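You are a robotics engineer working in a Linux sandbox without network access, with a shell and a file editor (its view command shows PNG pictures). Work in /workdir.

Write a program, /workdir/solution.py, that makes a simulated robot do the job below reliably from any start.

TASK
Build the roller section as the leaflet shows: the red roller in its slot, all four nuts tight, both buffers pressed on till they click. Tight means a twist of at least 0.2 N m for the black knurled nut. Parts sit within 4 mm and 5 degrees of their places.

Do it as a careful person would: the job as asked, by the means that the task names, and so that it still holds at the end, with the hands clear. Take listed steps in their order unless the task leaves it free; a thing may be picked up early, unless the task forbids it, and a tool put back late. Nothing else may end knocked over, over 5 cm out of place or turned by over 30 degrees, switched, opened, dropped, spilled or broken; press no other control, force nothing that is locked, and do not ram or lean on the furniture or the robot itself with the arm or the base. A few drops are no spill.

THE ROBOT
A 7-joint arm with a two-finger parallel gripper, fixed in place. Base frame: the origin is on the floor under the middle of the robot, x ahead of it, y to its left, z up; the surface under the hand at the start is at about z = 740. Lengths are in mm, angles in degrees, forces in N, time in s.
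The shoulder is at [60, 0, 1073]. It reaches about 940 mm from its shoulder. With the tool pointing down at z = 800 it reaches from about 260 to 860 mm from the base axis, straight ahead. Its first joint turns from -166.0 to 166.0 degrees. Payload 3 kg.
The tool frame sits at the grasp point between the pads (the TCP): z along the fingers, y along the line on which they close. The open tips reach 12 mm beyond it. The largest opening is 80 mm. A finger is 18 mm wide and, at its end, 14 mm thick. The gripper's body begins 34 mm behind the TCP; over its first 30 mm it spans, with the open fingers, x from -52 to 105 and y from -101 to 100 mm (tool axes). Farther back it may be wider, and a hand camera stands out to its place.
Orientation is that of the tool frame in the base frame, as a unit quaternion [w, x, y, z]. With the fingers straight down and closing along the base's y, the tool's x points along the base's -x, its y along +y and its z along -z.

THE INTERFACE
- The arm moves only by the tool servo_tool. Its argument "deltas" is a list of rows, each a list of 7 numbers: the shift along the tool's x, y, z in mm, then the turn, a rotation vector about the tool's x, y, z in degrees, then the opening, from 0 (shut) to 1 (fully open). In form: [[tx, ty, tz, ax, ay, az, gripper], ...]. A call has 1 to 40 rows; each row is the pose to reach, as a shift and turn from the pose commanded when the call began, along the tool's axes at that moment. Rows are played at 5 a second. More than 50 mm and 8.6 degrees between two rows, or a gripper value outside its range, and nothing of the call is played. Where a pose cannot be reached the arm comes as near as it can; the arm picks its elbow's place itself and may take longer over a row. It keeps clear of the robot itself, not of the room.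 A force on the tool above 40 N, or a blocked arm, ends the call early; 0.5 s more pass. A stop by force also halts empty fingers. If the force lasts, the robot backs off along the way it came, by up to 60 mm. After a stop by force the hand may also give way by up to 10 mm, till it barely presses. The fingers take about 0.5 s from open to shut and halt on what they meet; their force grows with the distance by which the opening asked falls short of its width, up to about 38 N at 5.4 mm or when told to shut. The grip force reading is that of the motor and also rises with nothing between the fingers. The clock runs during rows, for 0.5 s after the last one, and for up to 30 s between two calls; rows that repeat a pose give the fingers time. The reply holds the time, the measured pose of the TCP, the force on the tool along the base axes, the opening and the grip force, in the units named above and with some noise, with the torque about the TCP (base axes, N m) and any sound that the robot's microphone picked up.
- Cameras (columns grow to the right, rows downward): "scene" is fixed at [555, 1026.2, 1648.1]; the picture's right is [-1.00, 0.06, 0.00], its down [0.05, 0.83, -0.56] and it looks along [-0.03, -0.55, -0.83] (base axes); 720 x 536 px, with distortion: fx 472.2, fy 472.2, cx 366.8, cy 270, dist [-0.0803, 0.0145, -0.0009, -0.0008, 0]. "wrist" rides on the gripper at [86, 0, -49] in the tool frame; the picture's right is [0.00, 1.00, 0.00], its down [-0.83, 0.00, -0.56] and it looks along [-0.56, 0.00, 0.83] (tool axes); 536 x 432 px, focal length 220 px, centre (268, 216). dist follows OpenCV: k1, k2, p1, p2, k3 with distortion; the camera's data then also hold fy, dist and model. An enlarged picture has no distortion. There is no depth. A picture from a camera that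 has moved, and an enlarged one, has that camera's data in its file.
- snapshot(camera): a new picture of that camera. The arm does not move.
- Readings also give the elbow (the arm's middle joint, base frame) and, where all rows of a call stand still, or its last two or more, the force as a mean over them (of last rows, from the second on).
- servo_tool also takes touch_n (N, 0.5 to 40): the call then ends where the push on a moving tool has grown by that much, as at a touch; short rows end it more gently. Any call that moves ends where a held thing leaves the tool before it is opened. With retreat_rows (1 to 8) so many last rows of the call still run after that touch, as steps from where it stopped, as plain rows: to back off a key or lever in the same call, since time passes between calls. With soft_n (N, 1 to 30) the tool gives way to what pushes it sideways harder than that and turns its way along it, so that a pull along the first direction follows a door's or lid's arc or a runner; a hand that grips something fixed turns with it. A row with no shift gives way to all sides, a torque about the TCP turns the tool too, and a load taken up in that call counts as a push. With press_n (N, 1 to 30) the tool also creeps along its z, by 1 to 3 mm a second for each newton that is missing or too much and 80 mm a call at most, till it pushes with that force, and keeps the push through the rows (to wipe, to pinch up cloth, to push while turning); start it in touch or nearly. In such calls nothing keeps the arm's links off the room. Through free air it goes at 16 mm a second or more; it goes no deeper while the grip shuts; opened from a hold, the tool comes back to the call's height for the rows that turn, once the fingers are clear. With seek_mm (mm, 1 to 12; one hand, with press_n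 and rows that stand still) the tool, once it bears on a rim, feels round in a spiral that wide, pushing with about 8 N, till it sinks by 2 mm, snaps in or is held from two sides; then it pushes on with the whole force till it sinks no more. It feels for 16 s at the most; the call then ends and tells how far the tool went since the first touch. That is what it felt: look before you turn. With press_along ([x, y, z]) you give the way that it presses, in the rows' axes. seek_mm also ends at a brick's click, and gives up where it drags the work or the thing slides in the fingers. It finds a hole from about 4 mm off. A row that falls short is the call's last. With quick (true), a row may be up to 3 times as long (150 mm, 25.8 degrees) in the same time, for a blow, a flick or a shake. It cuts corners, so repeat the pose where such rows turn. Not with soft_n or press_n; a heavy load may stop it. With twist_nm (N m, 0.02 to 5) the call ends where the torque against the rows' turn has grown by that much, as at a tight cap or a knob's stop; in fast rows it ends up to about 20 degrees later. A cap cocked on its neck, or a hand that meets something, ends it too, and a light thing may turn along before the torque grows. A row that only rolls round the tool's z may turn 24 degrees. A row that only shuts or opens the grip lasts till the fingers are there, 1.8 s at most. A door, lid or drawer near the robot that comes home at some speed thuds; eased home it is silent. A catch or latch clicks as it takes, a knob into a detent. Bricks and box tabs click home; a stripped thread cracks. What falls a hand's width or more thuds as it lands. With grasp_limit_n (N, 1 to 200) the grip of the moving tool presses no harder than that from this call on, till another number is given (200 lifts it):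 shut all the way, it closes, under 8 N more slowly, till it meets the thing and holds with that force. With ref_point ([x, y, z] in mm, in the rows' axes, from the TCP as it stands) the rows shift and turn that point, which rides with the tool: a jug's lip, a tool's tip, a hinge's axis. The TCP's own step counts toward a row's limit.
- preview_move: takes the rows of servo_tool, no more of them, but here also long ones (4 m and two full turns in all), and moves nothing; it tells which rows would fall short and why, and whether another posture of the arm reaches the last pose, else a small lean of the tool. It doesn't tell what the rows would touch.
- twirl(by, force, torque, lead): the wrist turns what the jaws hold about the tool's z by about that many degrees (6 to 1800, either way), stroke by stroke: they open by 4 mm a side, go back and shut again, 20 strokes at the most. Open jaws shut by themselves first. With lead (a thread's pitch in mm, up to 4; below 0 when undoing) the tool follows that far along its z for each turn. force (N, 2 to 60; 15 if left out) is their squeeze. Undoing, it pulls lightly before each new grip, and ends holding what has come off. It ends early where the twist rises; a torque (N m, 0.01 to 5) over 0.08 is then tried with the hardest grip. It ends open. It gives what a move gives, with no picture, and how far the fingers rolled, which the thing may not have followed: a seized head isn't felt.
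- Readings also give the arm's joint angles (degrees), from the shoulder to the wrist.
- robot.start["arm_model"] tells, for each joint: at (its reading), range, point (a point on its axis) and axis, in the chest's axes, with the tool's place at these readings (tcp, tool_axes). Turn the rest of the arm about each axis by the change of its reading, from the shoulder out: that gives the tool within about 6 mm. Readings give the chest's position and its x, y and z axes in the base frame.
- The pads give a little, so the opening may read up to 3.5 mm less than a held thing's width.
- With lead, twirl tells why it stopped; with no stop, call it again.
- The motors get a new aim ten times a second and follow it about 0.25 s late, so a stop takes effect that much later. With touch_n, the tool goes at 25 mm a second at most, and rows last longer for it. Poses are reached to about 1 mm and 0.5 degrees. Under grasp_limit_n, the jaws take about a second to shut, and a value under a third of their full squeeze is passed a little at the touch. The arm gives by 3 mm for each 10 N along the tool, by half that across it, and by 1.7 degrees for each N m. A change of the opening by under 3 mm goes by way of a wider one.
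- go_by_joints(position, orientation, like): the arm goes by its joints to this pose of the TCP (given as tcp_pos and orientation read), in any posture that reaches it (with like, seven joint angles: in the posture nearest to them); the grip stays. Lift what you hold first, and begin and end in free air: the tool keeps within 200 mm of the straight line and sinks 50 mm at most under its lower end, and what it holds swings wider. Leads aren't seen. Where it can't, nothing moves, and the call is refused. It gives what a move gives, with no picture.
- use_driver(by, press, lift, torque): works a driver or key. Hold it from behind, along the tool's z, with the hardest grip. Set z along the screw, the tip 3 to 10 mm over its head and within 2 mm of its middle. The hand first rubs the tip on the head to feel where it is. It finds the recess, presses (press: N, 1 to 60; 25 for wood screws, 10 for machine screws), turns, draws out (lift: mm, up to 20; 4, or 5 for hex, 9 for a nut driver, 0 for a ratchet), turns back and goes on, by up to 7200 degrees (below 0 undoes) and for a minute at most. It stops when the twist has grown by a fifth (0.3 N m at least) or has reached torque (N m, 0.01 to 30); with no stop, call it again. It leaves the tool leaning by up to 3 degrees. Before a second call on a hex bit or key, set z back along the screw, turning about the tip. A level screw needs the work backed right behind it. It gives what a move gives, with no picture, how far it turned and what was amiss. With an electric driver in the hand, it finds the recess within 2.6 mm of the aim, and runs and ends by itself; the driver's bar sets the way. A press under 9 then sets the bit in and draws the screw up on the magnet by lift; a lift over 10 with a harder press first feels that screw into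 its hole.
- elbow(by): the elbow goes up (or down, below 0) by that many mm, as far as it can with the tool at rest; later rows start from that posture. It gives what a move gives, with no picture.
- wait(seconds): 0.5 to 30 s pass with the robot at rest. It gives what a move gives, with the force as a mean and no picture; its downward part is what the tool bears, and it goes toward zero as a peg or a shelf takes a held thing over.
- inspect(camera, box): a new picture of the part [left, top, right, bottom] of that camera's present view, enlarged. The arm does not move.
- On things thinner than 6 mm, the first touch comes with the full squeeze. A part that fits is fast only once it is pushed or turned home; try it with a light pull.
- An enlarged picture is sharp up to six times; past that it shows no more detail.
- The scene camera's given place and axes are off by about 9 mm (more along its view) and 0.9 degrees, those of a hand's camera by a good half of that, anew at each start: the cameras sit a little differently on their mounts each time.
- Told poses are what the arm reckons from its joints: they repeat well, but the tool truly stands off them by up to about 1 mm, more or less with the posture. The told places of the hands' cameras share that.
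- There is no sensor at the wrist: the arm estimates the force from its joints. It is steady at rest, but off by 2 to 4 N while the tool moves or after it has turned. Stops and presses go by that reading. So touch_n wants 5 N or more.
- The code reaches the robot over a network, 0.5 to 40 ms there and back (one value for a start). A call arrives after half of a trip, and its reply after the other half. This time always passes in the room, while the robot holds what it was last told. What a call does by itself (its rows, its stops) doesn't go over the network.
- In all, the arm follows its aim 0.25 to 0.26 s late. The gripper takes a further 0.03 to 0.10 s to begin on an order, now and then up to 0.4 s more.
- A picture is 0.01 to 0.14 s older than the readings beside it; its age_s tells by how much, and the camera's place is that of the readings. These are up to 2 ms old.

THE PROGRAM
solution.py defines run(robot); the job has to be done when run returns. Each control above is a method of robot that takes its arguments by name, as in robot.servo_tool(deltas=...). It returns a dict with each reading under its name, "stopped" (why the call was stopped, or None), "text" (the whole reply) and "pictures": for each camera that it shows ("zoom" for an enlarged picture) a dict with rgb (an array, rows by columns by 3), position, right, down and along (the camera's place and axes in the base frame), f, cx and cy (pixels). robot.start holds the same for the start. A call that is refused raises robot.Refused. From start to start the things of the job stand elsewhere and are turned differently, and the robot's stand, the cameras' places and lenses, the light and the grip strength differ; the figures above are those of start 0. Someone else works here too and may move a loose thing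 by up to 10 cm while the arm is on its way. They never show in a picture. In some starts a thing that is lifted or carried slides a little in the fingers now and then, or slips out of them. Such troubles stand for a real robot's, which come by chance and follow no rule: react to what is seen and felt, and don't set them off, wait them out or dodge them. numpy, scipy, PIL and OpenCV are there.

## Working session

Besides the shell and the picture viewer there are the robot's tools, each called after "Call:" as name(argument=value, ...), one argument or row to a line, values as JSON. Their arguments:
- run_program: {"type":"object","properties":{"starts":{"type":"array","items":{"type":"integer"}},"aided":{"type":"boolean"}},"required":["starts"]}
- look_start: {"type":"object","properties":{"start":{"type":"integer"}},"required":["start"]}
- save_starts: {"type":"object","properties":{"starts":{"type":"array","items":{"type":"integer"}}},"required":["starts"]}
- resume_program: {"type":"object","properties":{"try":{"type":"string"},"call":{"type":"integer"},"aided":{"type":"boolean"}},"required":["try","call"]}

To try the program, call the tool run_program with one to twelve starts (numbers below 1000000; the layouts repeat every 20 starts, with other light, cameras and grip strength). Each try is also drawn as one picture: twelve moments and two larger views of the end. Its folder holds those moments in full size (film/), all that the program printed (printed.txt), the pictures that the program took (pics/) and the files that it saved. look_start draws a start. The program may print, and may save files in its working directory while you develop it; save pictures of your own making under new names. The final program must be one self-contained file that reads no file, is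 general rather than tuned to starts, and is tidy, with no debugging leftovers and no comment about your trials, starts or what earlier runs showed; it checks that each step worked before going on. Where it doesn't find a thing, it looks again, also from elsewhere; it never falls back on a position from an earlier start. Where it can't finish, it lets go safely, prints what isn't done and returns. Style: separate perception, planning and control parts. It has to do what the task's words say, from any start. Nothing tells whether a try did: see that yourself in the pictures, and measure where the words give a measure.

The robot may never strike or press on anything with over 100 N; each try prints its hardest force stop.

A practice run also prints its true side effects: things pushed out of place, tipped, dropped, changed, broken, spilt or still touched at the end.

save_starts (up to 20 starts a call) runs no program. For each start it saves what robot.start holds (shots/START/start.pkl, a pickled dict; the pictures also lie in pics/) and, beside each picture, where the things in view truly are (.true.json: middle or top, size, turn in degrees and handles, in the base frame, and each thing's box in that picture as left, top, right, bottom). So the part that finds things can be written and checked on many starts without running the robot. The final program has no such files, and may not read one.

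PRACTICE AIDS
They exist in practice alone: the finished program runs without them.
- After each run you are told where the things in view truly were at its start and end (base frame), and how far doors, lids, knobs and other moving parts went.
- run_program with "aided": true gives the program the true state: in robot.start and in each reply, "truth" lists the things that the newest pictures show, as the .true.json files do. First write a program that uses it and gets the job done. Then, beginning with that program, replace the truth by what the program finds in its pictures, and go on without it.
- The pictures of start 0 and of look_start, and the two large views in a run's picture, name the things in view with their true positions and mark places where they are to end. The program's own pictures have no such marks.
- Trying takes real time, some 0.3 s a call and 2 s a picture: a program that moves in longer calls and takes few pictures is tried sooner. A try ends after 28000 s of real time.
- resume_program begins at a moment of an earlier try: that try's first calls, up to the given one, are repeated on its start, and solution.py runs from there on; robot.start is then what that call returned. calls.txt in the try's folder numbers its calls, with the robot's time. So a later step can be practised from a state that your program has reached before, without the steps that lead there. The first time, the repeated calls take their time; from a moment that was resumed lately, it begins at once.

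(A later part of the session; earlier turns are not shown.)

View /workdir/runs/050_start138/film.png

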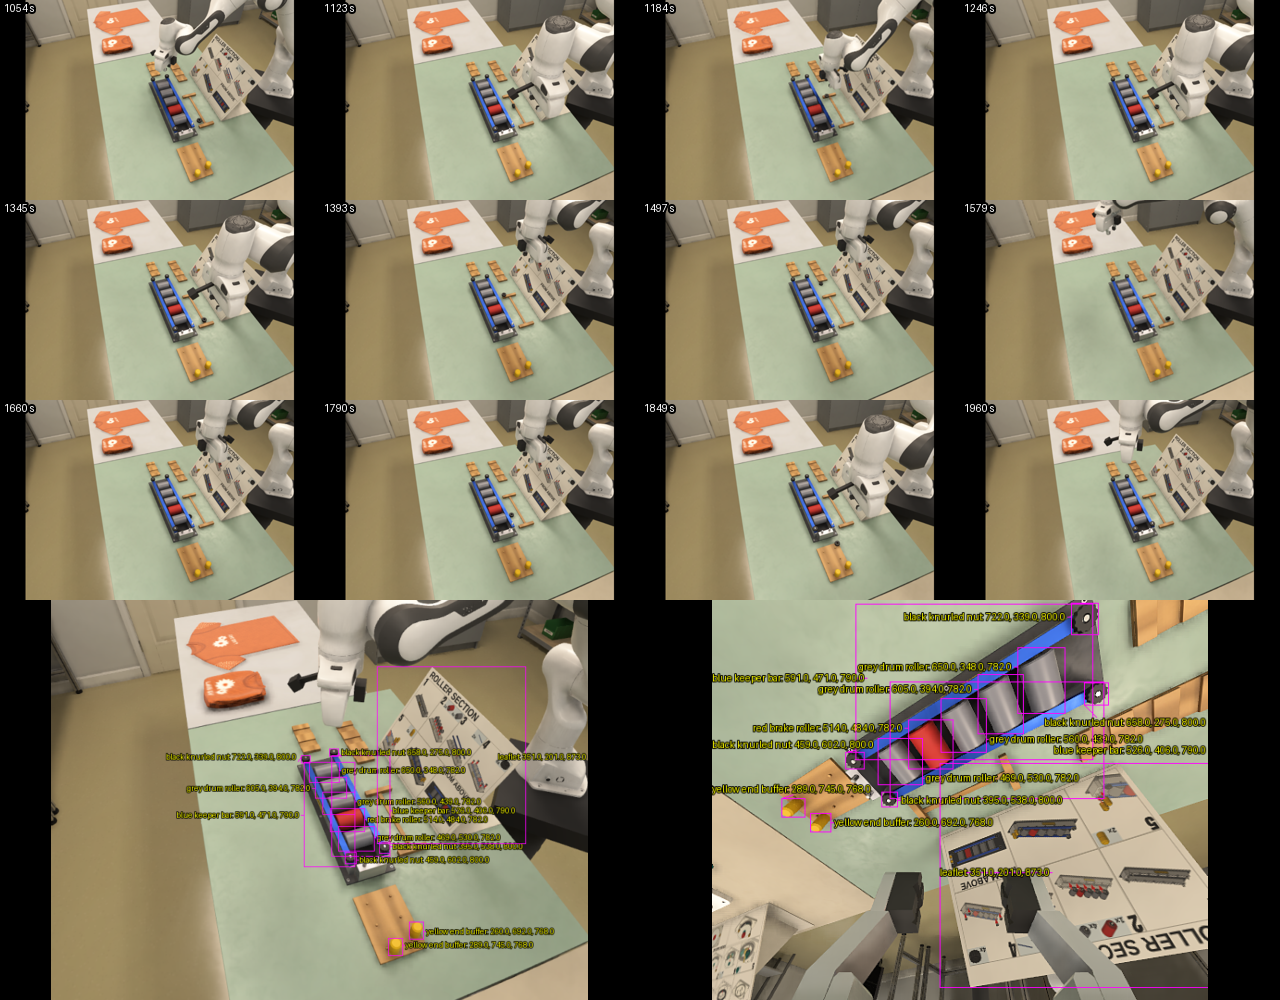

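```bash
cd /workdir; ls; wc -l src/*.py; cat build.sh dev/mk.sh; diff -r src backup/src_050 && echo same
```

```text
backup
build.sh
dev
pics
runs
shots
solution.py
src
start0
  294 src/0_geometry.py
  439 src/1_perception.py
  533 src/2_planning.py
  154 src/3_control.py
  510 src/4_job.py
 1930 total
#!/bin/sh
# ./build.sh [extra dev files...]
cd /workdir && cat src/[0-9]*.py "$@" > solution.py && python3 -c "import ast;ast.parse(open('solution.py').read())" && wc -l solution.py
#!/bin/bash
# usage: dev/mk.sh [run call] [stop_after_n_seats]
cd /workdir; ./build.sh dev/rec.py
if [ -n "$1" ] && [ "$1" != "-" ]; then echo "RESUME = ('$1', $2)" >> solution.py; fi
if [ -n "$3" ]; then cat >> solution.py <<F
_inst0 = Job.install
def _inst(self, seat):
    if len(self.world.fitted) >= $3: _save(self); raise SystemError('dev stop')
    return _inst0(self, seat)
Job.install = _inst
F
fi
python3 -c "import ast;ast.parse(open('/workdir/solution.py').read())"
same
```

```bash
cd /workdir; cat src/0_geometry.py src/1_perception.py
```

```text
"""Builds the roller section: five rollers, two keeper bars, four nuts and two buffers.

The file has five parts: geometry (poses and the kit's dimensions), perception,
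planning, control, and the job that ties them together.
Lengths are in mm, angles in degrees, forces in N.
"""
import collections
import functools
import itertools
import re

import cv2
import numpy as np
from scipy.spatial.transform import Rotation

# ======================================================================================
# Geometry
# ======================================================================================

X, Y, Z = np.eye(3)


class Trouble(Exception):
    """A step did not work out."""


def unit(v):
    v = np.asarray(v, float)
    return v / np.maximum(np.linalg.norm(v, axis=-1, keepdims=True), 1e-9)


def level(v):
    return np.asarray(v, float) * [1, 1, 0]


def turn(rotvec):
    return Rotation.from_rotvec(np.array(rotvec, float), degrees=True).as_matrix()


def rotvec(R):
    return Rotation.from_matrix(R).as_rotvec(degrees=True)


def heading(v):
    return np.degrees(np.arctan2(v[1], v[0]))


def bearing(angle):
    return np.array([np.cos(np.radians(angle)), np.sin(np.radians(angle)), 0.0])


def wrap(angle, middle=0.0):
    return (angle - middle + 180) % 360 - 180 + middle


def angle_between(a, b):
    return np.degrees(np.arccos(np.clip(unit(a) @ unit(b), -1, 1)))


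def shortest_turn(a, b):
    """Rotation vector that takes direction a to direction b."""
    return unit(np.cross(a, b)) * angle_between(a, b)


def angle_about(axis, a, b):
    """How far to turn about the axis to bring direction a in line with direction b."""
    return shortest_turn(a - axis * (a @ axis), b - axis * (b @ axis)) @ axis


def grid(xs, ys, zs):
    return np.stack(np.meshgrid(xs, ys, zs, indexing='ij'), axis=-1).reshape(-1, 3).astype(float)


def circle(radius, count=24):
    a = np.arange(count) * 2 * np.pi / count
    return radius * np.column_stack([np.cos(a), np.sin(a), 0 * a])


class Pose:
    """A rigid placement: pose(points) maps local points outward, a @ b chains two."""

    def __init__(self, p=(0, 0, 0), R=None):
        self.p = np.array(p, float)
        self.R = np.eye(3) if R is None else R

    def __call__(self, points):
        return np.asarray(points, float) @ self.R.T + self.p

    def __matmul__(self, other):
        return Pose(self(other.p), self.R @ other.R)

    def local(self, points):
        return (np.asarray(points, float) - self.p) @ self.R

    def inverse(self):
        return Pose(-self.p @ self.R, self.R.T)

    def shifted(self, by):
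        return Pose(self.p + by, self.R)

    def turned(self, by, about=None):
        about = self.p if about is None else about
        return Pose(about + turn(by) @ (self.p - about), turn(by) @ self.R)

    def nudged(self, step):
        """Shifted by step[:3] and turned by step[3:], both in the pose's own axes."""
        return self @ Pose(step[:3], turn(step[3:6]))

    x = property(lambda self: self.R[:, 0])
    y = property(lambda self: self.R[:, 1])
    z = property(lambda self: self.R[:, 2])


def upright(p, yaw=0.0):
    return Pose(p, turn(Z * yaw))


class Solid:
    """A box, or with round_axis a cylinder, for clearance and line-of-sight tests."""

    def __init__(self, pose, half, round_axis=None):
        self.pose, self.half, self.round_axis = pose, np.array(half, float), round_axis

    @staticmethod
    def spanning(pose, low, high, round_axis=None):
        low, high = np.array(low, float), np.array(high, float)
        return Solid(pose @ Pose((low + high) / 2), abs(high - low) / 2, round_axis)

    def distance(self, points):
        q = abs(self.pose.local(points))
        if self.round_axis is None:
            d = q - self.half
        else:
            k = self.round_axis
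            radial = np.linalg.norm(np.delete(q, k, axis=1), axis=1)
            d = np.column_stack([q[:, k] - self.half[k], radial - self.half[k - 1]])
        return np.linalg.norm(np.maximum(d, 0), axis=1) + np.minimum(d.max(axis=1), 0)

    def hides(self, eye, points, grow=0.0):
        start = self.pose.local(eye)
        way = self.pose.local(points) - start
        way[abs(way) < 1e-9] = 1e-9
        a, b = (-self.half - grow - start) / way, (self.half + grow - start) / way
        enter, leave = np.minimum(a, b).max(axis=1), np.maximum(a, b).min(axis=1)
        return (enter < leave) & (leave > 0) & (enter < 1)

    def skin(self, spacing):
        """Points all over the surface."""
        q = grid(*[np.linspace(-h, h, int(np.ceil(2 * h / spacing)) + 1) for h in self.half])
        q = q[(abs(q) > self.half - 1e-6).any(axis=1)]
        if self.round_axis is not None:
            across, radius = np.arange(3) != self.round_axis, self.half[self.round_axis - 1]
            q[:, across] *= radius / np.maximum(np.linalg.norm(q[:, across], axis=1, keepdims=True), radius)
        return self.pose(q)


# The frame's axes: x along the rails towards the buffers, z up from the bench.
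BENCH_Z = 740.0
PLATE_HALF, PLATE_TOP = (225.0, 66.0), 6.0
RAIL_Y, RAIL_HALF, RAIL_TOP = 45.0, (200.0, 7.0), 47.0
SLOTS, SLOT_MOUTH, AXLE_Z = 64.0 * np.arange(-2, 3), 6.3, 42.0
STUD_X, STUD_TOP, HOLE_RIM = 186.0, 66.0, 9.0
BLOCK_X, BLOCK_HALF_Y, BLOCK_TOP = (204.0, 224.5), 35.5, 50.0
PIN_X, PIN_Y, PIN_TOP = 213.0, 19.0, 68.5
THREAD_PITCH, NUT_TRAVEL, KNURL_PITCH = 1.25, 7.5, 30.0

# The leaflet's axes: x along its foot, y from the foot to the back of its stand, z up.
LEAFLET_HALF, LEAFLET_SHEET, LEAFLET_LEAN, LEAFLET_BASE = 210.0, 300.0, 28.5, 190.0
SHEET = Pose(R=turn(X * (90 - LEAFLET_LEAN)))
TOP_VIEW_MIDDLE, TOP_VIEW_HALF = (128.0, 68.0, 0.0), (76.0, 40.0)


def lathe(profile, count=48):
    return np.vstack([circle(radius, count) + Z * height for radius, height in profile])


def slab(low, high):
    """Corners of a box, with more points between them so that any part of it can be cut off."""
    return grid(*[np.linspace(a, b, int(np.ceil((b - a) / 25)) + 1) for a, b in zip(low, high)])


class Face:
    """A convex shape of one colour, whose outline is sampled at the given spacing and may be ragged."""

    def __init__(self, colour, corners, spacing, ragged=0.12):
        self.colour, self.corners, self.spacing, self.ragged = colour, corners, spacing, ragged
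        self.rim = 2 * np.sort(np.ptp(corners, axis=0))[1:].sum()


RAIL_PIECES = list(zip([-RAIL_HALF[0] + 2, *(SLOTS + SLOT_MOUTH)], [*(SLOTS - SLOT_MOUTH), RAIL_HALF[0] - 2]))


def frame_faces(rail_pieces):
    return [Face('dark', slab((-PLATE_HALF[0], -PLATE_HALF[1], 0), (*PLATE_HALF, PLATE_TOP)), 6),
            Face('steel', slab((BLOCK_X[0], -BLOCK_HALF_Y, BLOCK_TOP), (BLOCK_X[1], BLOCK_HALF_Y, BLOCK_TOP)), 4),
            *[Face('steel', slab((start, y - RAIL_HALF[1], RAIL_TOP), (end, y + RAIL_HALF[1], RAIL_TOP)), 4)
              for start, end in rail_pieces for y in (-RAIL_Y, RAIL_Y)]]


# From afar a slot's two sides are easily mixed up, so the plain frame leaves the slots out.
PLAIN_FRAME, SLOTTED_FRAME = frame_faces([(RAIL_PIECES[0][0], RAIL_PIECES[-1][1])]), frame_faces(RAIL_PIECES)
LEAFLET_FACES = [Face('paper', SHEET(slab((-LEAFLET_HALF, 3, 0), (LEAFLET_HALF, LEAFLET_SHEET, 0))), 8)]


class Kind:
    """A sort of part: how many there are, its size about its middle, the axis it is round about, the shape it
    shows, how much of that outline proves it, and how much leaves no doubt about its pose."""

    def __init__(self, name, count, half, round_axis, face, proof, sure):
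        self.name, self.count, self.half, self.round_axis = name, count, np.array(half, float), round_axis
        self.faces, self.proof, self.sure = [face], proof, sure


DRUM_LENGTH = 68.0
DRUM = lathe([(22, -34), (24, -32), (24, 32), (22, 34)]) @ turn(X * 90)
GREY_ROLLER = Kind('grey roller', 4, (24, 37, 24), 1, Face('grey', DRUM, 2), 0.45, 0.65)
RED_ROLLER = Kind('red roller', 1, (24, 37, 24), 1, Face('red', DRUM, 2), 0.45, 0.8)
BAR = Kind('keeper bar', 2, (200, 8, 4), None, Face('blue', slab((-200, -8, -4), (200, 8, 4)), 3), 0.55, 0.7)
NUT = Kind('nut', 4, (13, 13, 5.5), 2, Face('black', lathe([(12.6, -5.5), (12.6, 5.5)]), 1, 0.35), 0.55, 0.85)
BUFFER = Kind('buffer', 2, (12, 12, 20), 2, Face('yellow', lathe([(12, -20), (12, 17), (9, 20)]), 1.5), 0.55, 0.9)
ROLLERS = (GREY_ROLLER, RED_ROLLER)
KINDS = (*ROLLERS, BAR, NUT, BUFFER)


class Part:
    """One part where it was seen, with the share of its outline that the pictures bore out. It is sided if its
    top, along z, can be told from its bottom. A nut goes on one way only, but looks the same from both sides."""

    def __init__(self, kind, pose, seen=0.0, sided=False):
        self.kind, self.pose, self.seen, self.views = kind, pose, seen, []
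        self.sided = sided or kind is BUFFER

    def at(self, pose):
        return Part(self.kind, pose, self.seen, self.sided)

    def solids(self):
        if self.kind in ROLLERS:
            return [Solid(self.pose, half, 1) for half in ((24, 34, 24), (11, 37, 11), (4, 52, 4))]
        return [Solid(self.pose, self.kind.half, self.kind.round_axis)]

    def corners(self):
        return self.pose(self.kind.faces[0].corners)

    def overlaps(self, other, views):
        """Whether this part stands on the other's line of sight in most of the views."""
        spine = self.pose(np.linspace(-0.6, 0.6, 7)[:, None] * X * self.kind.half[0])
        eyes = [view.pose.p for view in views if view.shows(spine).any()]
        return np.mean([other.solids()[0].hides(eye, 2 * spine - eye) for eye in eyes] or [0]) > 0.4


def bar_ends(bar):
    along = BAR.faces[0].corners[:, 0]
    return [bar.corners()[along * end > 145] for end in (-1, 1)]


def frame_solids(frame):
    solids = [Solid.spanning(frame, (-PLATE_HALF[0], -PLATE_HALF[1], 0), (*PLATE_HALF, PLATE_TOP)),
              Solid.spanning(frame, (BLOCK_X[0], -BLOCK_HALF_Y, 0), (BLOCK_X[1], BLOCK_HALF_Y, BLOCK_TOP))]
    for side in (-1, 1):
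        solids.append(Solid(frame @ Pose((0, side * RAIL_Y, RAIL_TOP / 2)), (*RAIL_HALF, RAIL_TOP / 2)))
        solids.append(Solid(frame @ Pose((PIN_X, side * PIN_Y, PIN_TOP - 10)), (5, 5, 10), 2))
        solids += [Solid(frame @ Pose((x, side * RAIL_Y, STUD_TOP - 10)), (4, 4, 10), 2)
                   for x in (-STUD_X, STUD_X)]
    return solids


def leaflet_solids(leaflet):
    return [Solid.spanning(leaflet @ SHEET, (-LEAFLET_HALF, 0, -20), (LEAFLET_HALF, LEAFLET_SHEET, 0)),
            Solid.spanning(leaflet, (-LEAFLET_HALF, 0, 0), (LEAFLET_HALF, LEAFLET_BASE, 4))]


# The hand, in the tool's axes.
TIP, FULL_OPENING, HAND_CAMERA = 12.0, 80.0, (86.0, 0.0, -49.5)
HAND_BODY = [((-31, -101, -100), (31, 101, -34)),
             ((64, -18, -78), (106, 18, -34)),
             ((30, -10, -125), (90, 10, -70)),
             ((-66, -20, -105), (-35, 20, -52)),
             ((-50, -90, -165), (50, 60, -100)),
             ((-52, -52, -260), (52, 52, -165))]


def finger_solids(tool, opening):
    solids = []
    for side in (-1, 1):
        inner = side * opening / 2
        solids.append(Solid.spanning(tool, (-9, inner, -8), (9, inner + side * 14.5, TIP)))
        solids.append(Solid.spanning(tool, (-10, inner + side * 4, -21), (10, inner + side * 20, -8)))
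        solids.append(Solid.spanning(tool, (-11, inner, -34), (11, inner + side * 27, -21)))
    return solids


def hand_solids(tool, opening):
    return [Solid.spanning(tool, *span) for span in HAND_BODY] + finger_solids(tool, opening)


# ======================================================================================
# Perception
# ======================================================================================

BENCH_RGB = np.array([0.90, 1.0, 0.88])
# Ranges of lightness, red over blue and green over both, each as (low, high, softness).
COLOURS = {
    'bench': ((0.3, 9, 0.1), (-0.1, 0.13, 0.06), (0.07, 0.2, 0.03)),
    'paper': ((0.55, 9, 0.15), (0.05, 0.27, 0.04), (-0.02, 0.075, 0.03)),
    'steel': ((0.85, 9, 0.7), (-0.3, 0.3, 0.1), (-0.1, 0.09, 0.06)),
    'dark': ((-9, 0.58, 0.25), (-0.4, 0.3, 0.2), (-0.2, 0.12, 0.08)),
    'black': ((-9, 0.48, 0.2), (-0.4, 0.65, 0.2), (-0.2, 0.12, 0.08)),
    'grey': ((0.27, 1.15, 0.14), (-0.25, 0.09, 0.08), (-0.1, 0.06, 0.04)),
    'lit grey': ((0.47, 1.15, 0.2), (-0.25, 0.09, 0.08), (-0.1, 0.06, 0.04)),
    'wood': ((0.3, 9, 0.1), (0.38, 1.0, 0.15), (0.0, 0.22, 0.06)),
    'yellow': ((0.15, 9, 0.1), (0.8, 9, 0.3), (0.27, 9, 0.15)),
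    'red': ((0.15, 9, 0.1), (0.55, 9, 0.4), (-9, -0.25, 0.2)),
    'blue': ((0.1, 9, 0.1), (-9, -0.5, 0.4), (-9, 9, 1)),
}


def likeness(colour, rgb):
    """How well balanced pixels fit a colour's name, from 0 to 1."""
    r, g, b = np.moveaxis(rgb + 0.03, -1, 0)
    fit = 1.0
    for value, (low, high, soft) in zip(((r + g + b) / 3, np.log(r / b), np.log(g * g / (r * b)) / 2), COLOURS[colour]):
        fit = fit * np.clip(np.minimum(value - low, high - value) / soft + 0.5, 0, 1)
    return fit


def told_pose(picture):
    axes = np.column_stack([picture[key] for key in ('right', 'down', 'along')])
    return Pose(picture['position'], Rotation.from_matrix(axes).as_matrix())


class Camera:
    """A camera's gain for each colour, and the correction that takes its told pose to its true one."""

    def __init__(self, name, picture):
        self.name, self.picture, self.on_hand = name, picture, name == 'wrist'
        self.gain, self.correction = None, Pose()
        self.samples, self.mount, self.offset = [], Pose(HAND_CAMERA), np.zeros(3)

    def learn_mount(self, picture, tool):
        """The hand camera's told pose is the tool's with a mount on it, plus an offset that is fixed in the room."""
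        self.samples.append((tool, told_pose(picture)))
        rows = [np.hstack([tool.R, np.eye(3)]) for tool, _ in self.samples] + [0.1 * np.eye(3, 6)]
        misfits = [told.p - tool(HAND_CAMERA) for tool, told in self.samples] + [np.zeros(3)]
        shift, self.offset = np.linalg.lstsq(np.vstack(rows), np.concatenate(misfits))[0].reshape(2, 3)
        axes = Rotation.from_matrix([tool.R.T @ told.R for tool, told in self.samples]).mean().as_matrix()
        self.mount = Pose(HAND_CAMERA + shift, axes)

    def tool_at(self, picture):
        return told_pose(picture).shifted(-self.offset) @ self.mount.inverse()


class View:
    """One picture, with where it was taken from and what of the robot stood in its way."""

    def __init__(self, camera, picture, told, blockers, weight=1.0):
        self.camera, self.told, self.blockers, self.weight = camera, told, blockers, weight
        self.rgb = cv2.GaussianBlur(np.asarray(picture['rgb'], np.float32), (0, 0), 0.7)
        self.size = np.array(self.rgb.shape[1::-1])
        self.focal = np.array([picture['f'], picture.get('fy', picture['f'])])
        self.centre = np.array([picture['cx'], picture['cy']]) - 0.5
        self.dist, self.gain = picture.get('dist'), camera.gain

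    pose = property(lambda self: self.told.shifted(-self.camera.offset) @ self.camera.correction)
< truncated lines 364-456 >
...(rgb)), merit.argmax(axis=1).clip(3, merit.shape[1] - 4)
        found = (merit[rows, best] > 0.05) & (contrast[rows, best] > 0.05)
        for _ in range(2):
            best = best + np.stack([contrast[rows, best + k] for k in (-1, 0, 1)]).argmax(axis=0) - 1
        before, peak, after = (contrast[rows, best + k] for k in (-1, 0, 1))
        shift = np.clip((after - before) / np.maximum(4 * peak - 2 * before - 2 * after, 1e-6), -0.5, 0.5)
        self.targets = self.targets + (pitch * (steps[best] + shift))[:, None] * self.normals
        self.points, self.normals, self.targets, self.scale = (
            array[found] for array in (self.points, self.normals, self.targets, self.scale))

    def misfit(self, pose, swell):
        """How far the outline, swollen by so many mm, lies outside the edges, in units of their noise."""
        pixels = ((self.view.project(pose(self.points)) - self.targets) * self.normals).sum(axis=1)
        return (pixels + swell * self.scale) / self.noise


def align(views, faces, place, spread, solids, reaches):
    """Finds the values x, each expected within its spread of zero, for which the faces at place(x) fit
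    the edges in the views. Returns that pose and the share of the visible outline that bears it out."""
    spread = np.append(spread, 0.25)
    x = np.zeros(len(spread))
    for reach in reaches:
        pose = place(x[:-1] * spread[:-1])
        traces = [Trace(view, pose, faces, solids(pose), reach) for view in views]

        def misfit(values):
            placed = place(values[:-1] * spread[:-1])
            return np.concatenate([trace.misfit(placed, values[-1] * spread[-1]) for trace in traces])

        errors = misfit(x)
        slopes = np.column_stack([(misfit(x + 0.01 * axis) - errors) / 0.01 for axis in np.eye(len(x))])
        tolerance = np.concatenate([np.maximum(reach * t.scale / t.noise / 3, 1.5) for t in traces])
        trust = np.concatenate([np.full(len(t.points), t.view.weight * min(1, 40 / max(t.shown, 1))) for t in traces])
        step = np.zeros(len(x))
        for _ in range(6):
            weights = trust / tolerance / (1 + ((errors + slopes @ step) / tolerance) ** 2) ** 2
            step = -np.linalg.solve(slopes.T * weights @ slopes + np.eye(len(x)), slopes.T * weights @ errors + x)
        x += step
        x[-1] = np.clip(x[-1], -1.5, 1.5)
    matched = np.sum(abs(misfit(x)) < 4)
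    shown = sum(trace.shown for trace in traces)
    return place(x[:-1] * spread[:-1]), matched / max(shown, 1) * min(1, 4 * sum(t.share for t in traces))


WIDE, NARROW = (12, 8, 5, 3, 2, 1.5), (4, 2.5, 1.5, 1.2)
# How high above the bench a loose part's underside may be: on a holder, hung between the rails, on top of the frame.
LEVELS = (7, 24, 52)


def refit(views, kind, pose, doubt, solids, reaches):
    """The part of that kind near pose as the views show it. doubt is how far off pose may be: in mm sideways,
    in mm up or down, and in degrees."""
    if not views:
        return Part(kind, pose)
    spread = np.repeat(np.array(doubt, float), (2, 1, 3))
    if kind.round_axis is not None:
        spread[3 + kind.round_axis] = 0

    def place(x):
        return Pose(pose.p + x[:3], pose.R @ turn(x[3:]))

    return Part(kind, *align(views, kind.faces, place, spread, lambda _: solids, reaches))


class Chart:
    """A map of a level rectangle of the bench, on which patterns of colour are sought."""

    def __init__(self, pose, half, cell):
        self.pose, self.half, self.cell = pose, np.array(half), cell
        xs, ys = (np.arange(-h, h + cell / 2, cell) for h in half)
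        self.shape, self.points = (len(xs), len(ys)), pose(grid(xs, ys, (0,)))

    def paint(self, views, colour, height, solids=()):
        """How much of the colour the views show at that height: from -1 to 1, and 0 where none sees it."""
        points = self.points + self.pose.z * height
        total, count = np.zeros(self.shape), np.zeros(self.shape)
        for view in views:
            shown = view.shows(points, solids).reshape(self.shape)
            total += shown * (2 * likeness(colour, view.sample(view.project(points).reshape(*self.shape, 2))) - 1)
            count += shown
        return (total / np.maximum(count, 1)).astype(np.float32)

    def gaps(self, taken):
        """Each cell's distance from the nearest one that is taken."""
        return self.cell * (cv2.distanceTransform((~taken).astype(np.uint8), cv2.DIST_L2, 3) - 0.5)

    def kernel(self, patches, yaw):
        size = int(max(np.hypot(*np.max(np.abs([low, high]), axis=0)) for low, high, _ in patches) / self.cell) + 1
        steps = np.arange(-size, size + 1) * self.cell
        q = (grid(steps, steps, (0,)) @ turn(Z * yaw))[:, :2]
        label = np.full(len(q), -1)
        for index, (low, high, _) in enumerate(patches):
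            label[((q >= low) & (q <= high)).all(axis=1)] = index
        kernel = sum(weight * (label == k) / max(np.sum(label == k), 1) for k, (*_, weight) in enumerate(patches))
        return kernel.reshape(len(steps), -1).astype(np.float32)

    def matches(self, views, pattern, yaws, spacing, solids=()):
        """Yields the poses that suit a pattern, best first. Its layers are (colour, height, patches), and a
        patch is (low corner, high corner, weight); later patches cover earlier ones."""
        layers = [(self.paint(views, colour, height, solids), patches) for colour, height, patches in pattern]
        scores = np.array([sum(cv2.filter2D(paint, -1, self.kernel(patches, yaw), borderType=cv2.BORDER_CONSTANT)
                               for paint, patches in layers).ravel() for yaw in yaws])
        best = scores.max(axis=0) / sum(abs(patch[2]) for _, patches in layers for patch in patches)
        while best.max() > 0.15:
            k = best.argmax()
            pose = Pose(self.points[k], self.pose.R @ turn(Z * yaws[scores[:, k].argmax()]))
            yield pose
            best[(abs(pose.local(self.points)[:, :2]) <= spacing).all(axis=1)] = 0


FRAME_PATTERN = [
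    ('bench', 15, [((-265, -110), (265, 110), 1), ((-235, -80), (235, 80), 0)]),
    ('dark', 15, [((-250, -95), (250, 95), -1), ((-220, -66), (220, 66), 0), ((-190, -25), (190, 25), 1)]),
    ('steel', RAIL_TOP, [((-195, -52), (195, -38), 0.5), ((-195, 38), (195, 52), 0.5),
                         ((204, -30), (222, 30), 0.4), ((-222, -30), (-204, 30), -0.4)])]


def leaflet_pattern():
    layers = [('paper', 0, [((-LEAFLET_HALF, -20), (LEAFLET_HALF, -2), -1)])]
    for height in (10, 50, 100):
        y = height * np.tan(np.radians(LEAFLET_LEAN))
        layers.append(('paper', height, [((-LEAFLET_HALF - 30, y - 6), (LEAFLET_HALF + 30, y + 6), -0.4),
                                         ((-LEAFLET_HALF, y - 6), (LEAFLET_HALF, y + 6), 0.6)]))
    return layers


def spot_frame(view, chart):
    """Roughly where the frame stands, or None. The likeliest places by colour are tried against the edges."""
    matches = itertools.islice(chart.matches([view], FRAME_PATTERN, np.arange(0, 360, 4), (50, 50)), 8)
    fits = [align([view], PLAIN_FRAME, pose.nudged, (15, 15, 4, 0.1, 0.1, 3), frame_solids, (14, 10, 7, 4))
            for pose in matches]
    pose, seen = max(fits, key=lambda fit: fit[1], default=(None, 0))
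    return upright((*pose.p[:2], BENCH_Z), heading(pose.x)) if seen > 0.55 else None


def fit_frame(views, faces, frame, spread, camera_spread, reaches):
    """Fits the frame to one camera's views, and with it that camera's correction."""
    camera, correction = views[0].camera, views[0].camera.correction

    def place(x):
        camera.correction = correction.nudged(x[6:])
        return frame.nudged(x[:6])

    return align(views, faces, place, np.concatenate([spread, camera_spread]), frame_solids, reaches)


def true_up_wrist(views, frame):
    """Fits the frame and the hand camera to each other. Returns the frame's pose and how well it is borne out."""
    frame = upright((*frame.p[:2], BENCH_Z), heading(frame.x))
    for faces, reaches in ((PLAIN_FRAME, (14, 10, 7, 4, 2.5)), (SLOTTED_FRAME, (2.5, 1.5, 1.5))):
        frame, seen = fit_frame(views, faces, frame, (10, 10, 0.1, 0.05, 0.05, 2), (5, 5, 7, 0.6, 0.6, 0.6), reaches)
    return frame, seen


def aim_scene(view, frame):
    """Corrects the scene camera roughly, so that it sees the frame where the frame is."""
    apparent = spot_frame(view, Chart(frame, (300, 300), 6)) or frame
    view.camera.correction = view.told.inverse() @ frame @ apparent.inverse() @ view.pose


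def true_up_scene(views, frame):
    """Fits the scene camera to the frame: first to its plate, and at last to its upper faces alone."""
    stages = (PLAIN_FRAME[:2], (12, 10, 8, 5)), (PLAIN_FRAME, (5, 3, 2)), (SLOTTED_FRAME[1:], (3, 2, 1.5, 1.5))
    for faces, reaches in stages:
        fit_frame(views, faces, frame, np.zeros(6), (8, 8, 15, 0.8, 0.8, 0.8), reaches)


def find_leaflet(views, chart):
    """The leaflet's stand, from views of its front, or None."""
    for pose in itertools.islice(chart.matches(views, leaflet_pattern(), np.arange(0, 360, 3), (100, 100)), 5):
        pose, seen = align(views, LEAFLET_FACES, pose.nudged, (15, 15, 1, 0.3, 0.1, 3), lambda _: (), (20, 12, 6, 3, 2))
        if seen > 0.55:
            return pose
    return None


def read_red_slot(views, leaflet):
    """The slot in which the leaflet's view from above shows the red roller, or None."""
    chart = Chart(leaflet @ SHEET @ Pose(TOP_VIEW_MIDDLE), TOP_VIEW_HALF, 0.5)
    across = chart.pose.local(chart.points)[:, 0]
    bars, red, buffers = (across[chart.paint(views, colour, 0).ravel() > 0] for colour in ('blue', 'red', 'yellow'))
    if len(bars) < 400 or len(red) < 200 or len(buffers) < 30:
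        return None
    left, right = np.percentile(bars, [0.5, 99.5])
    middle, scale = (left + right) / 2, 2 * (STUD_X - NUT.half[0]) / (right - left)
    along = (np.median(red) - middle) * scale * np.sign(np.median(buffers) - middle)
    slot = int(abs(SLOTS - along).argmin())
    return slot if abs(SLOTS[slot] - along) < 20 else None


def candidates(views, kind, count, chart, world):
    """Yields, for each level and attitude in which a part of the kind can lie, the likeliest few on the chart."""
    screens = leaflet_solids(world.leaflet) + world.assembly()
    colours = ('grey', 'lit grey') if kind is GREY_ROLLER else (kind.faces[0].colour,)
    for tipped, rise, colour in itertools.product((0, 90), LEVELS, colours):
        half = abs(turn(X * tipped) @ kind.half)
        core = np.maximum(half[:2] - 3, 4)
        pattern = [(colour, rise + half[2],
                    [(-half[:2] - 11, half[:2] + 11, -0.7), (-half[:2] - 3, half[:2] + 3, 0), (-core, core, 1)])]
        yaws = [0] if half[0] == half[1] else np.arange(0, 180, 2 if kind is BAR else 15)
        matches = chart.matches(views, pattern, yaws, (2 * half[0] - 8, 2 * half[1] + 2), screens)
        fits = [refit(views, kind, pose @ Pose(Z * (rise + half[2]), turn(X * tipped)), (6, 6, 5), screens, WIDE)
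                for pose in itertools.islice((pose for pose in matches if world.in_range(pose.p)), count)]
        yield [part for part in fits if part.seen > kind.proof and world.has_room_for(part)]


def find_parts(views, kind, count, chart, world):
    """Up to count loose parts of a kind. The usual ways for them to lie are tried first."""
    pool, parts = [], []
    for more in candidates(views, kind, count + 7, chart, world) if count else ():
        pool, parts = sorted(pool + more, key=world.credit, reverse=True), []
        for part in pool:
            if not any(part.overlaps(other, views) for other in parts + world.fitted if other.kind is kind):
                parts.append(part)
        if len(parts) >= count and world.credit(parts[count - 1]) > kind.sure:
            break
    return parts[:count]


def measure(views, part, world):
    """A loose part's pose from close views. If it does not lie as it seemed to, the spot is searched afresh.
    A bar is also tried shifted lengthwise, since the rim of a hole can pass for its end."""
    kind, solids = part.kind, world.solids(without=part)

    def best_fit(guesses):
        turns = {BAR: (0, 90), BUFFER: (0, 180)}.get(kind, (0,))
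        starts = [squared(Part(kind, guess.pose @ Pose(R=turn(X * angle))), 45 if kind is BAR else 10)
                  for guess in guesses for angle in turns]
        fits = [refit(views, kind, start.pose, (5, 5, 4), solids, WIDE)
                for start in starts if kind is not BUFFER or start.pose.z[2] > -0.7]
        return max(fits, key=lambda fit: fit.seen)

    found = best_fit([part])
    if kind is BAR:
        found = best_fit([part, *[found.at(found.pose.shifted(by * found.pose.x)) for by in (0, HOLE_RIM, -HOLE_RIM)]])
    elif found.seen < kind.sure:
        spot = Chart(upright((*part.pose.p[:2], BENCH_Z)), (2.5 * max(kind.half),) * 2, 2)
        others = [other for more in candidates(views, kind, 2, spot, world) for other in more
                  if np.linalg.norm(level(other.pose.p - part.pose.p)) < 30]
        found = best_fit([part, *others])
    return squared(found, 12 if kind is BAR else 4)


def squared(part, within):
    """The part set level, if it is within so many degrees of that; a bar keeps the slope of its length."""
    up = unit(Z - part.pose.x * part.pose.x[2]) if part.kind is BAR else Z
    tip = min((shortest_turn(axis, up) for axis in (*part.pose.R.T, *-part.pose.R.T)), key=np.linalg.norm)
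    return part.at(part.pose.turned(tip)) if np.linalg.norm(tip) <= within else part


class Wood:
    """Where the racks, the rest and the tray are. The thin lath that runs along the rest is lower than they."""

    TOPS = (12.0, 4.5)

    def __init__(self, views, chart, solids):
        wooden = chart.paint(views, 'wood', self.TOPS[0], solids) >= 0.2
        _, patches = cv2.connectedComponents(wooden.astype(np.uint8))
        wooden &= np.bincount(patches.ravel())[patches] >= 12
        broad = cv2.morphologyEx(wooden.astype(np.uint8), cv2.MORPH_OPEN, np.ones((1, 7))) > 0
        self.chart, self.gaps = chart, np.dstack([chart.gaps(broad), chart.gaps(wooden)])

    def distance(self, points):
        q = self.chart.pose.local(points)
        cells = np.clip(np.round((q[:, :2] + self.chart.half) / self.chart.cell), 0, np.array(self.chart.shape) - 1)
        return np.maximum(self.gaps[tuple(cells.astype(int).T)], q[:, 2:] - self.TOPS).min(axis=1)


def open_spots(views, chart, world):
    """A few roomy places on the bare bench that are in front of the leaflet and easy to reach."""
    room = chart.gaps(chart.paint(views, 'bench', 0, world.solids()) < 0.1).ravel()
    room[world.leaflet.local(chart.points)[:, 1] > -55] = 0
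    room[np.linalg.norm(level(chart.points - SHOULDER), axis=1) > 665] = 0
    spots = []
    while room.max() > 40 and len(spots) < 4:
        spots.append(chart.points[room.argmax()])
        room[np.linalg.norm(chart.points - spots[-1], axis=1) < 70] = 0
    return spots
```

```bash
cd /workdir; sed -n 60,170p src/1_perception.py
```

```text
    def __init__(self, camera, picture, told, blockers, weight=1.0):
        self.camera, self.told, self.blockers, self.weight = camera, told, blockers, weight
        self.rgb = cv2.GaussianBlur(np.asarray(picture['rgb'], np.float32), (0, 0), 0.7)
        self.size = np.array(self.rgb.shape[1::-1])
        self.focal = np.array([picture['f'], picture.get('fy', picture['f'])])
        self.centre = np.array([picture['cx'], picture['cy']]) - 0.5
        self.dist, self.gain = picture.get('dist'), camera.gain

    pose = property(lambda self: self.told.shifted(-self.camera.offset) @ self.camera.correction)

    def project(self, points):
        q = self.pose.local(points)
        xy = q[..., :2] / np.maximum(q[..., 2:], 1.0)
        if self.dist is not None:
            k1, k2, p1, p2, k3 = self.dist
            r2 = np.minimum((xy ** 2).sum(axis=-1, keepdims=True), 1.5)
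            skew = 2 * (xy @ [p2, p1])[..., None]
            xy = xy * (1 + r2 * (k1 + r2 * (k2 + r2 * k3)) + skew) + r2 * [p2, p1]
        return xy * self.focal + self.centre

    def scale(self, points):
        """Pixels per mm at the points."""
        return self.focal[0] / np.maximum(self.pose.local(points)[..., 2], 1.0)

    def shows(self, points, solids=()):
        pixels, eye = self.project(points), self.pose.p
        shown = ((pixels > 3) & (pixels < self.size - 4)).all(axis=1)
        nearer = points + 4 * unit(eye - points)
        for solid in (*self.blockers, *solids):
            if shown.any():
                shown[shown] = ~solid.hides(eye, nearer[shown], 0.7)
        return shown

    def sample(self, pixels):
        """Balanced colours at a two-dimensional array of pixels."""
        return self.gain * cv2.remap(self.rgb, pixels.astype(np.float32), None, cv2.INTER_LINEAR,
                                     borderMode=cv2.BORDER_REPLICATE)

    def balance(self, bench_points):
        """Sets the gains so that the bench has its usual colour, if enough of it shows."""
        points = bench_points[self.shows(bench_points)]
        if len(points) < 40:
            return
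        self.gain = 1.0
        raw = self.sample(self.project(points)[None])[0] + 1
        green = np.log(raw[:, 1] ** 2 / (raw[:, 0] * raw[:, 2])) / 2
        bench = (green > 0.06) & (green < 0.25) & (raw[:, 1] > 0.95 * raw[:, 0]) & (raw[:, 1] > 90)
        if bench.sum() >= 30 or self.camera.gain is None:
            self.camera.gain = BENCH_RGB / np.median(raw[bench] if bench.sum() >= 30 else raw, axis=0)
        self.gain = self.camera.gain


class Trace:
    """The edges that one view shows near the outlines of a model's convex faces."""

    STEPS = np.arange(-27, 24)

    def __init__(self, view, pose, faces, solids, reach):
        self.view = view
        outlines = [self.outline(pose, face) for face in faces]
        points, normals = (np.vstack(column) for column in zip(*outlines))
        colours = np.repeat([face.colour for face in faces], [len(o[0]) for o in outlines])
        shown = view.shows(pose(points), solids)
        self.points, self.normals, self.shown = points[shown], normals[shown], shown.sum()
        self.share = self.shown / sum(face.rim / face.spacing for face in faces)
        self.targets, self.scale = view.project(pose(self.points)), view.scale(pose(self.points))
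        if self.shown:
            self.search(colours[shown], reach)
        self.noise = np.hypot(0.35, max(faces[0].ragged, 0 if view.camera.on_hand else 0.3) * self.scale)

    def outline(self, pose, face):
        corners = face.corners[self.view.pose.local(pose(face.corners))[:, 2] > 8]
        if len(corners) < 3:
            return np.zeros((0, 3)), np.zeros((0, 2))
        pixels = self.view.project(pose(corners))
        ring = cv2.convexHull(pixels.astype(np.float32), returnPoints=False)[:, 0]
        ring = np.append(ring, ring[0])
        run = np.append(0, np.cumsum(np.linalg.norm(np.diff(corners[ring], axis=0), axis=1)))
        at = np.arange(face.spacing / 2, run[-1], face.spacing)
        points = np.column_stack([np.interp(at, run, corners[ring, k]) for k in range(3)])
        tangents = unit(np.diff(pixels[ring], axis=0))[np.searchsorted(run, at) - 1]
        return points, tangents[:, ::-1] * [1, -1]

    def search(self, colours, reach):
        """Moves each target along its normal to the best edge, and drops those that find none."""
        pitch = np.maximum(max(reach / 20, 0.25) * self.scale, 0.6)
        lines = self.targets[:, None] + (pitch[:, None] * self.STEPS)[..., None] * self.normals[:, None]
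        rgb = self.view.sample(lines)
        own = np.zeros(rgb.shape[:2])
        for colour in set(colours):
            own[colours == colour] = likeness(colour, rgb[colours == colour])
        steps = self.STEPS[7:-3]

        def along(values, shift):
            return values[:, 7 + shift:7 + shift + len(steps)]

        contrast = np.linalg.norm(along(rgb, 1) - along(rgb, -1), axis=2)
        offset = pitch[:, None] * steps / np.maximum(reach * self.scale, 2.5)[:, None]
        inside = np.max([along(own, -2), along(own, -3), 0.4 * along(own, -7)], axis=0)
        outside = np.minimum(along(own, 2), along(own, 3))
        merit = np.sqrt(contrast) * inside * (1 - 0.75 * outside) * np.exp(-offset ** 2) * (abs(offset) <= 1)
        rows, best = np.arange(len(rgb)), merit.argmax(axis=1).clip(3, merit.shape[1] - 4)
        found = (merit[rows, best] > 0.05) & (contrast[rows, best] > 0.05)
        for _ in range(2):
            best = best + np.stack([contrast[rows, best + k] for k in (-1, 0, 1)]).argmax(axis=0) - 1
        before, peak, after = (contrast[rows, best + k] for k in (-1, 0, 1))
        shift = np.clip((after - before) / np.maximum(4 * peak - 2 * before - 2 * after, 1e-6), -0.5, 0.5)
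        self.targets = self.targets + (pitch * (steps[best] + shift))[:, None] * self.normals
        self.points, self.normals, self.targets, self.scale = (
            array[found] for array in (self.points, self.normals, self.targets, self.scale))
```

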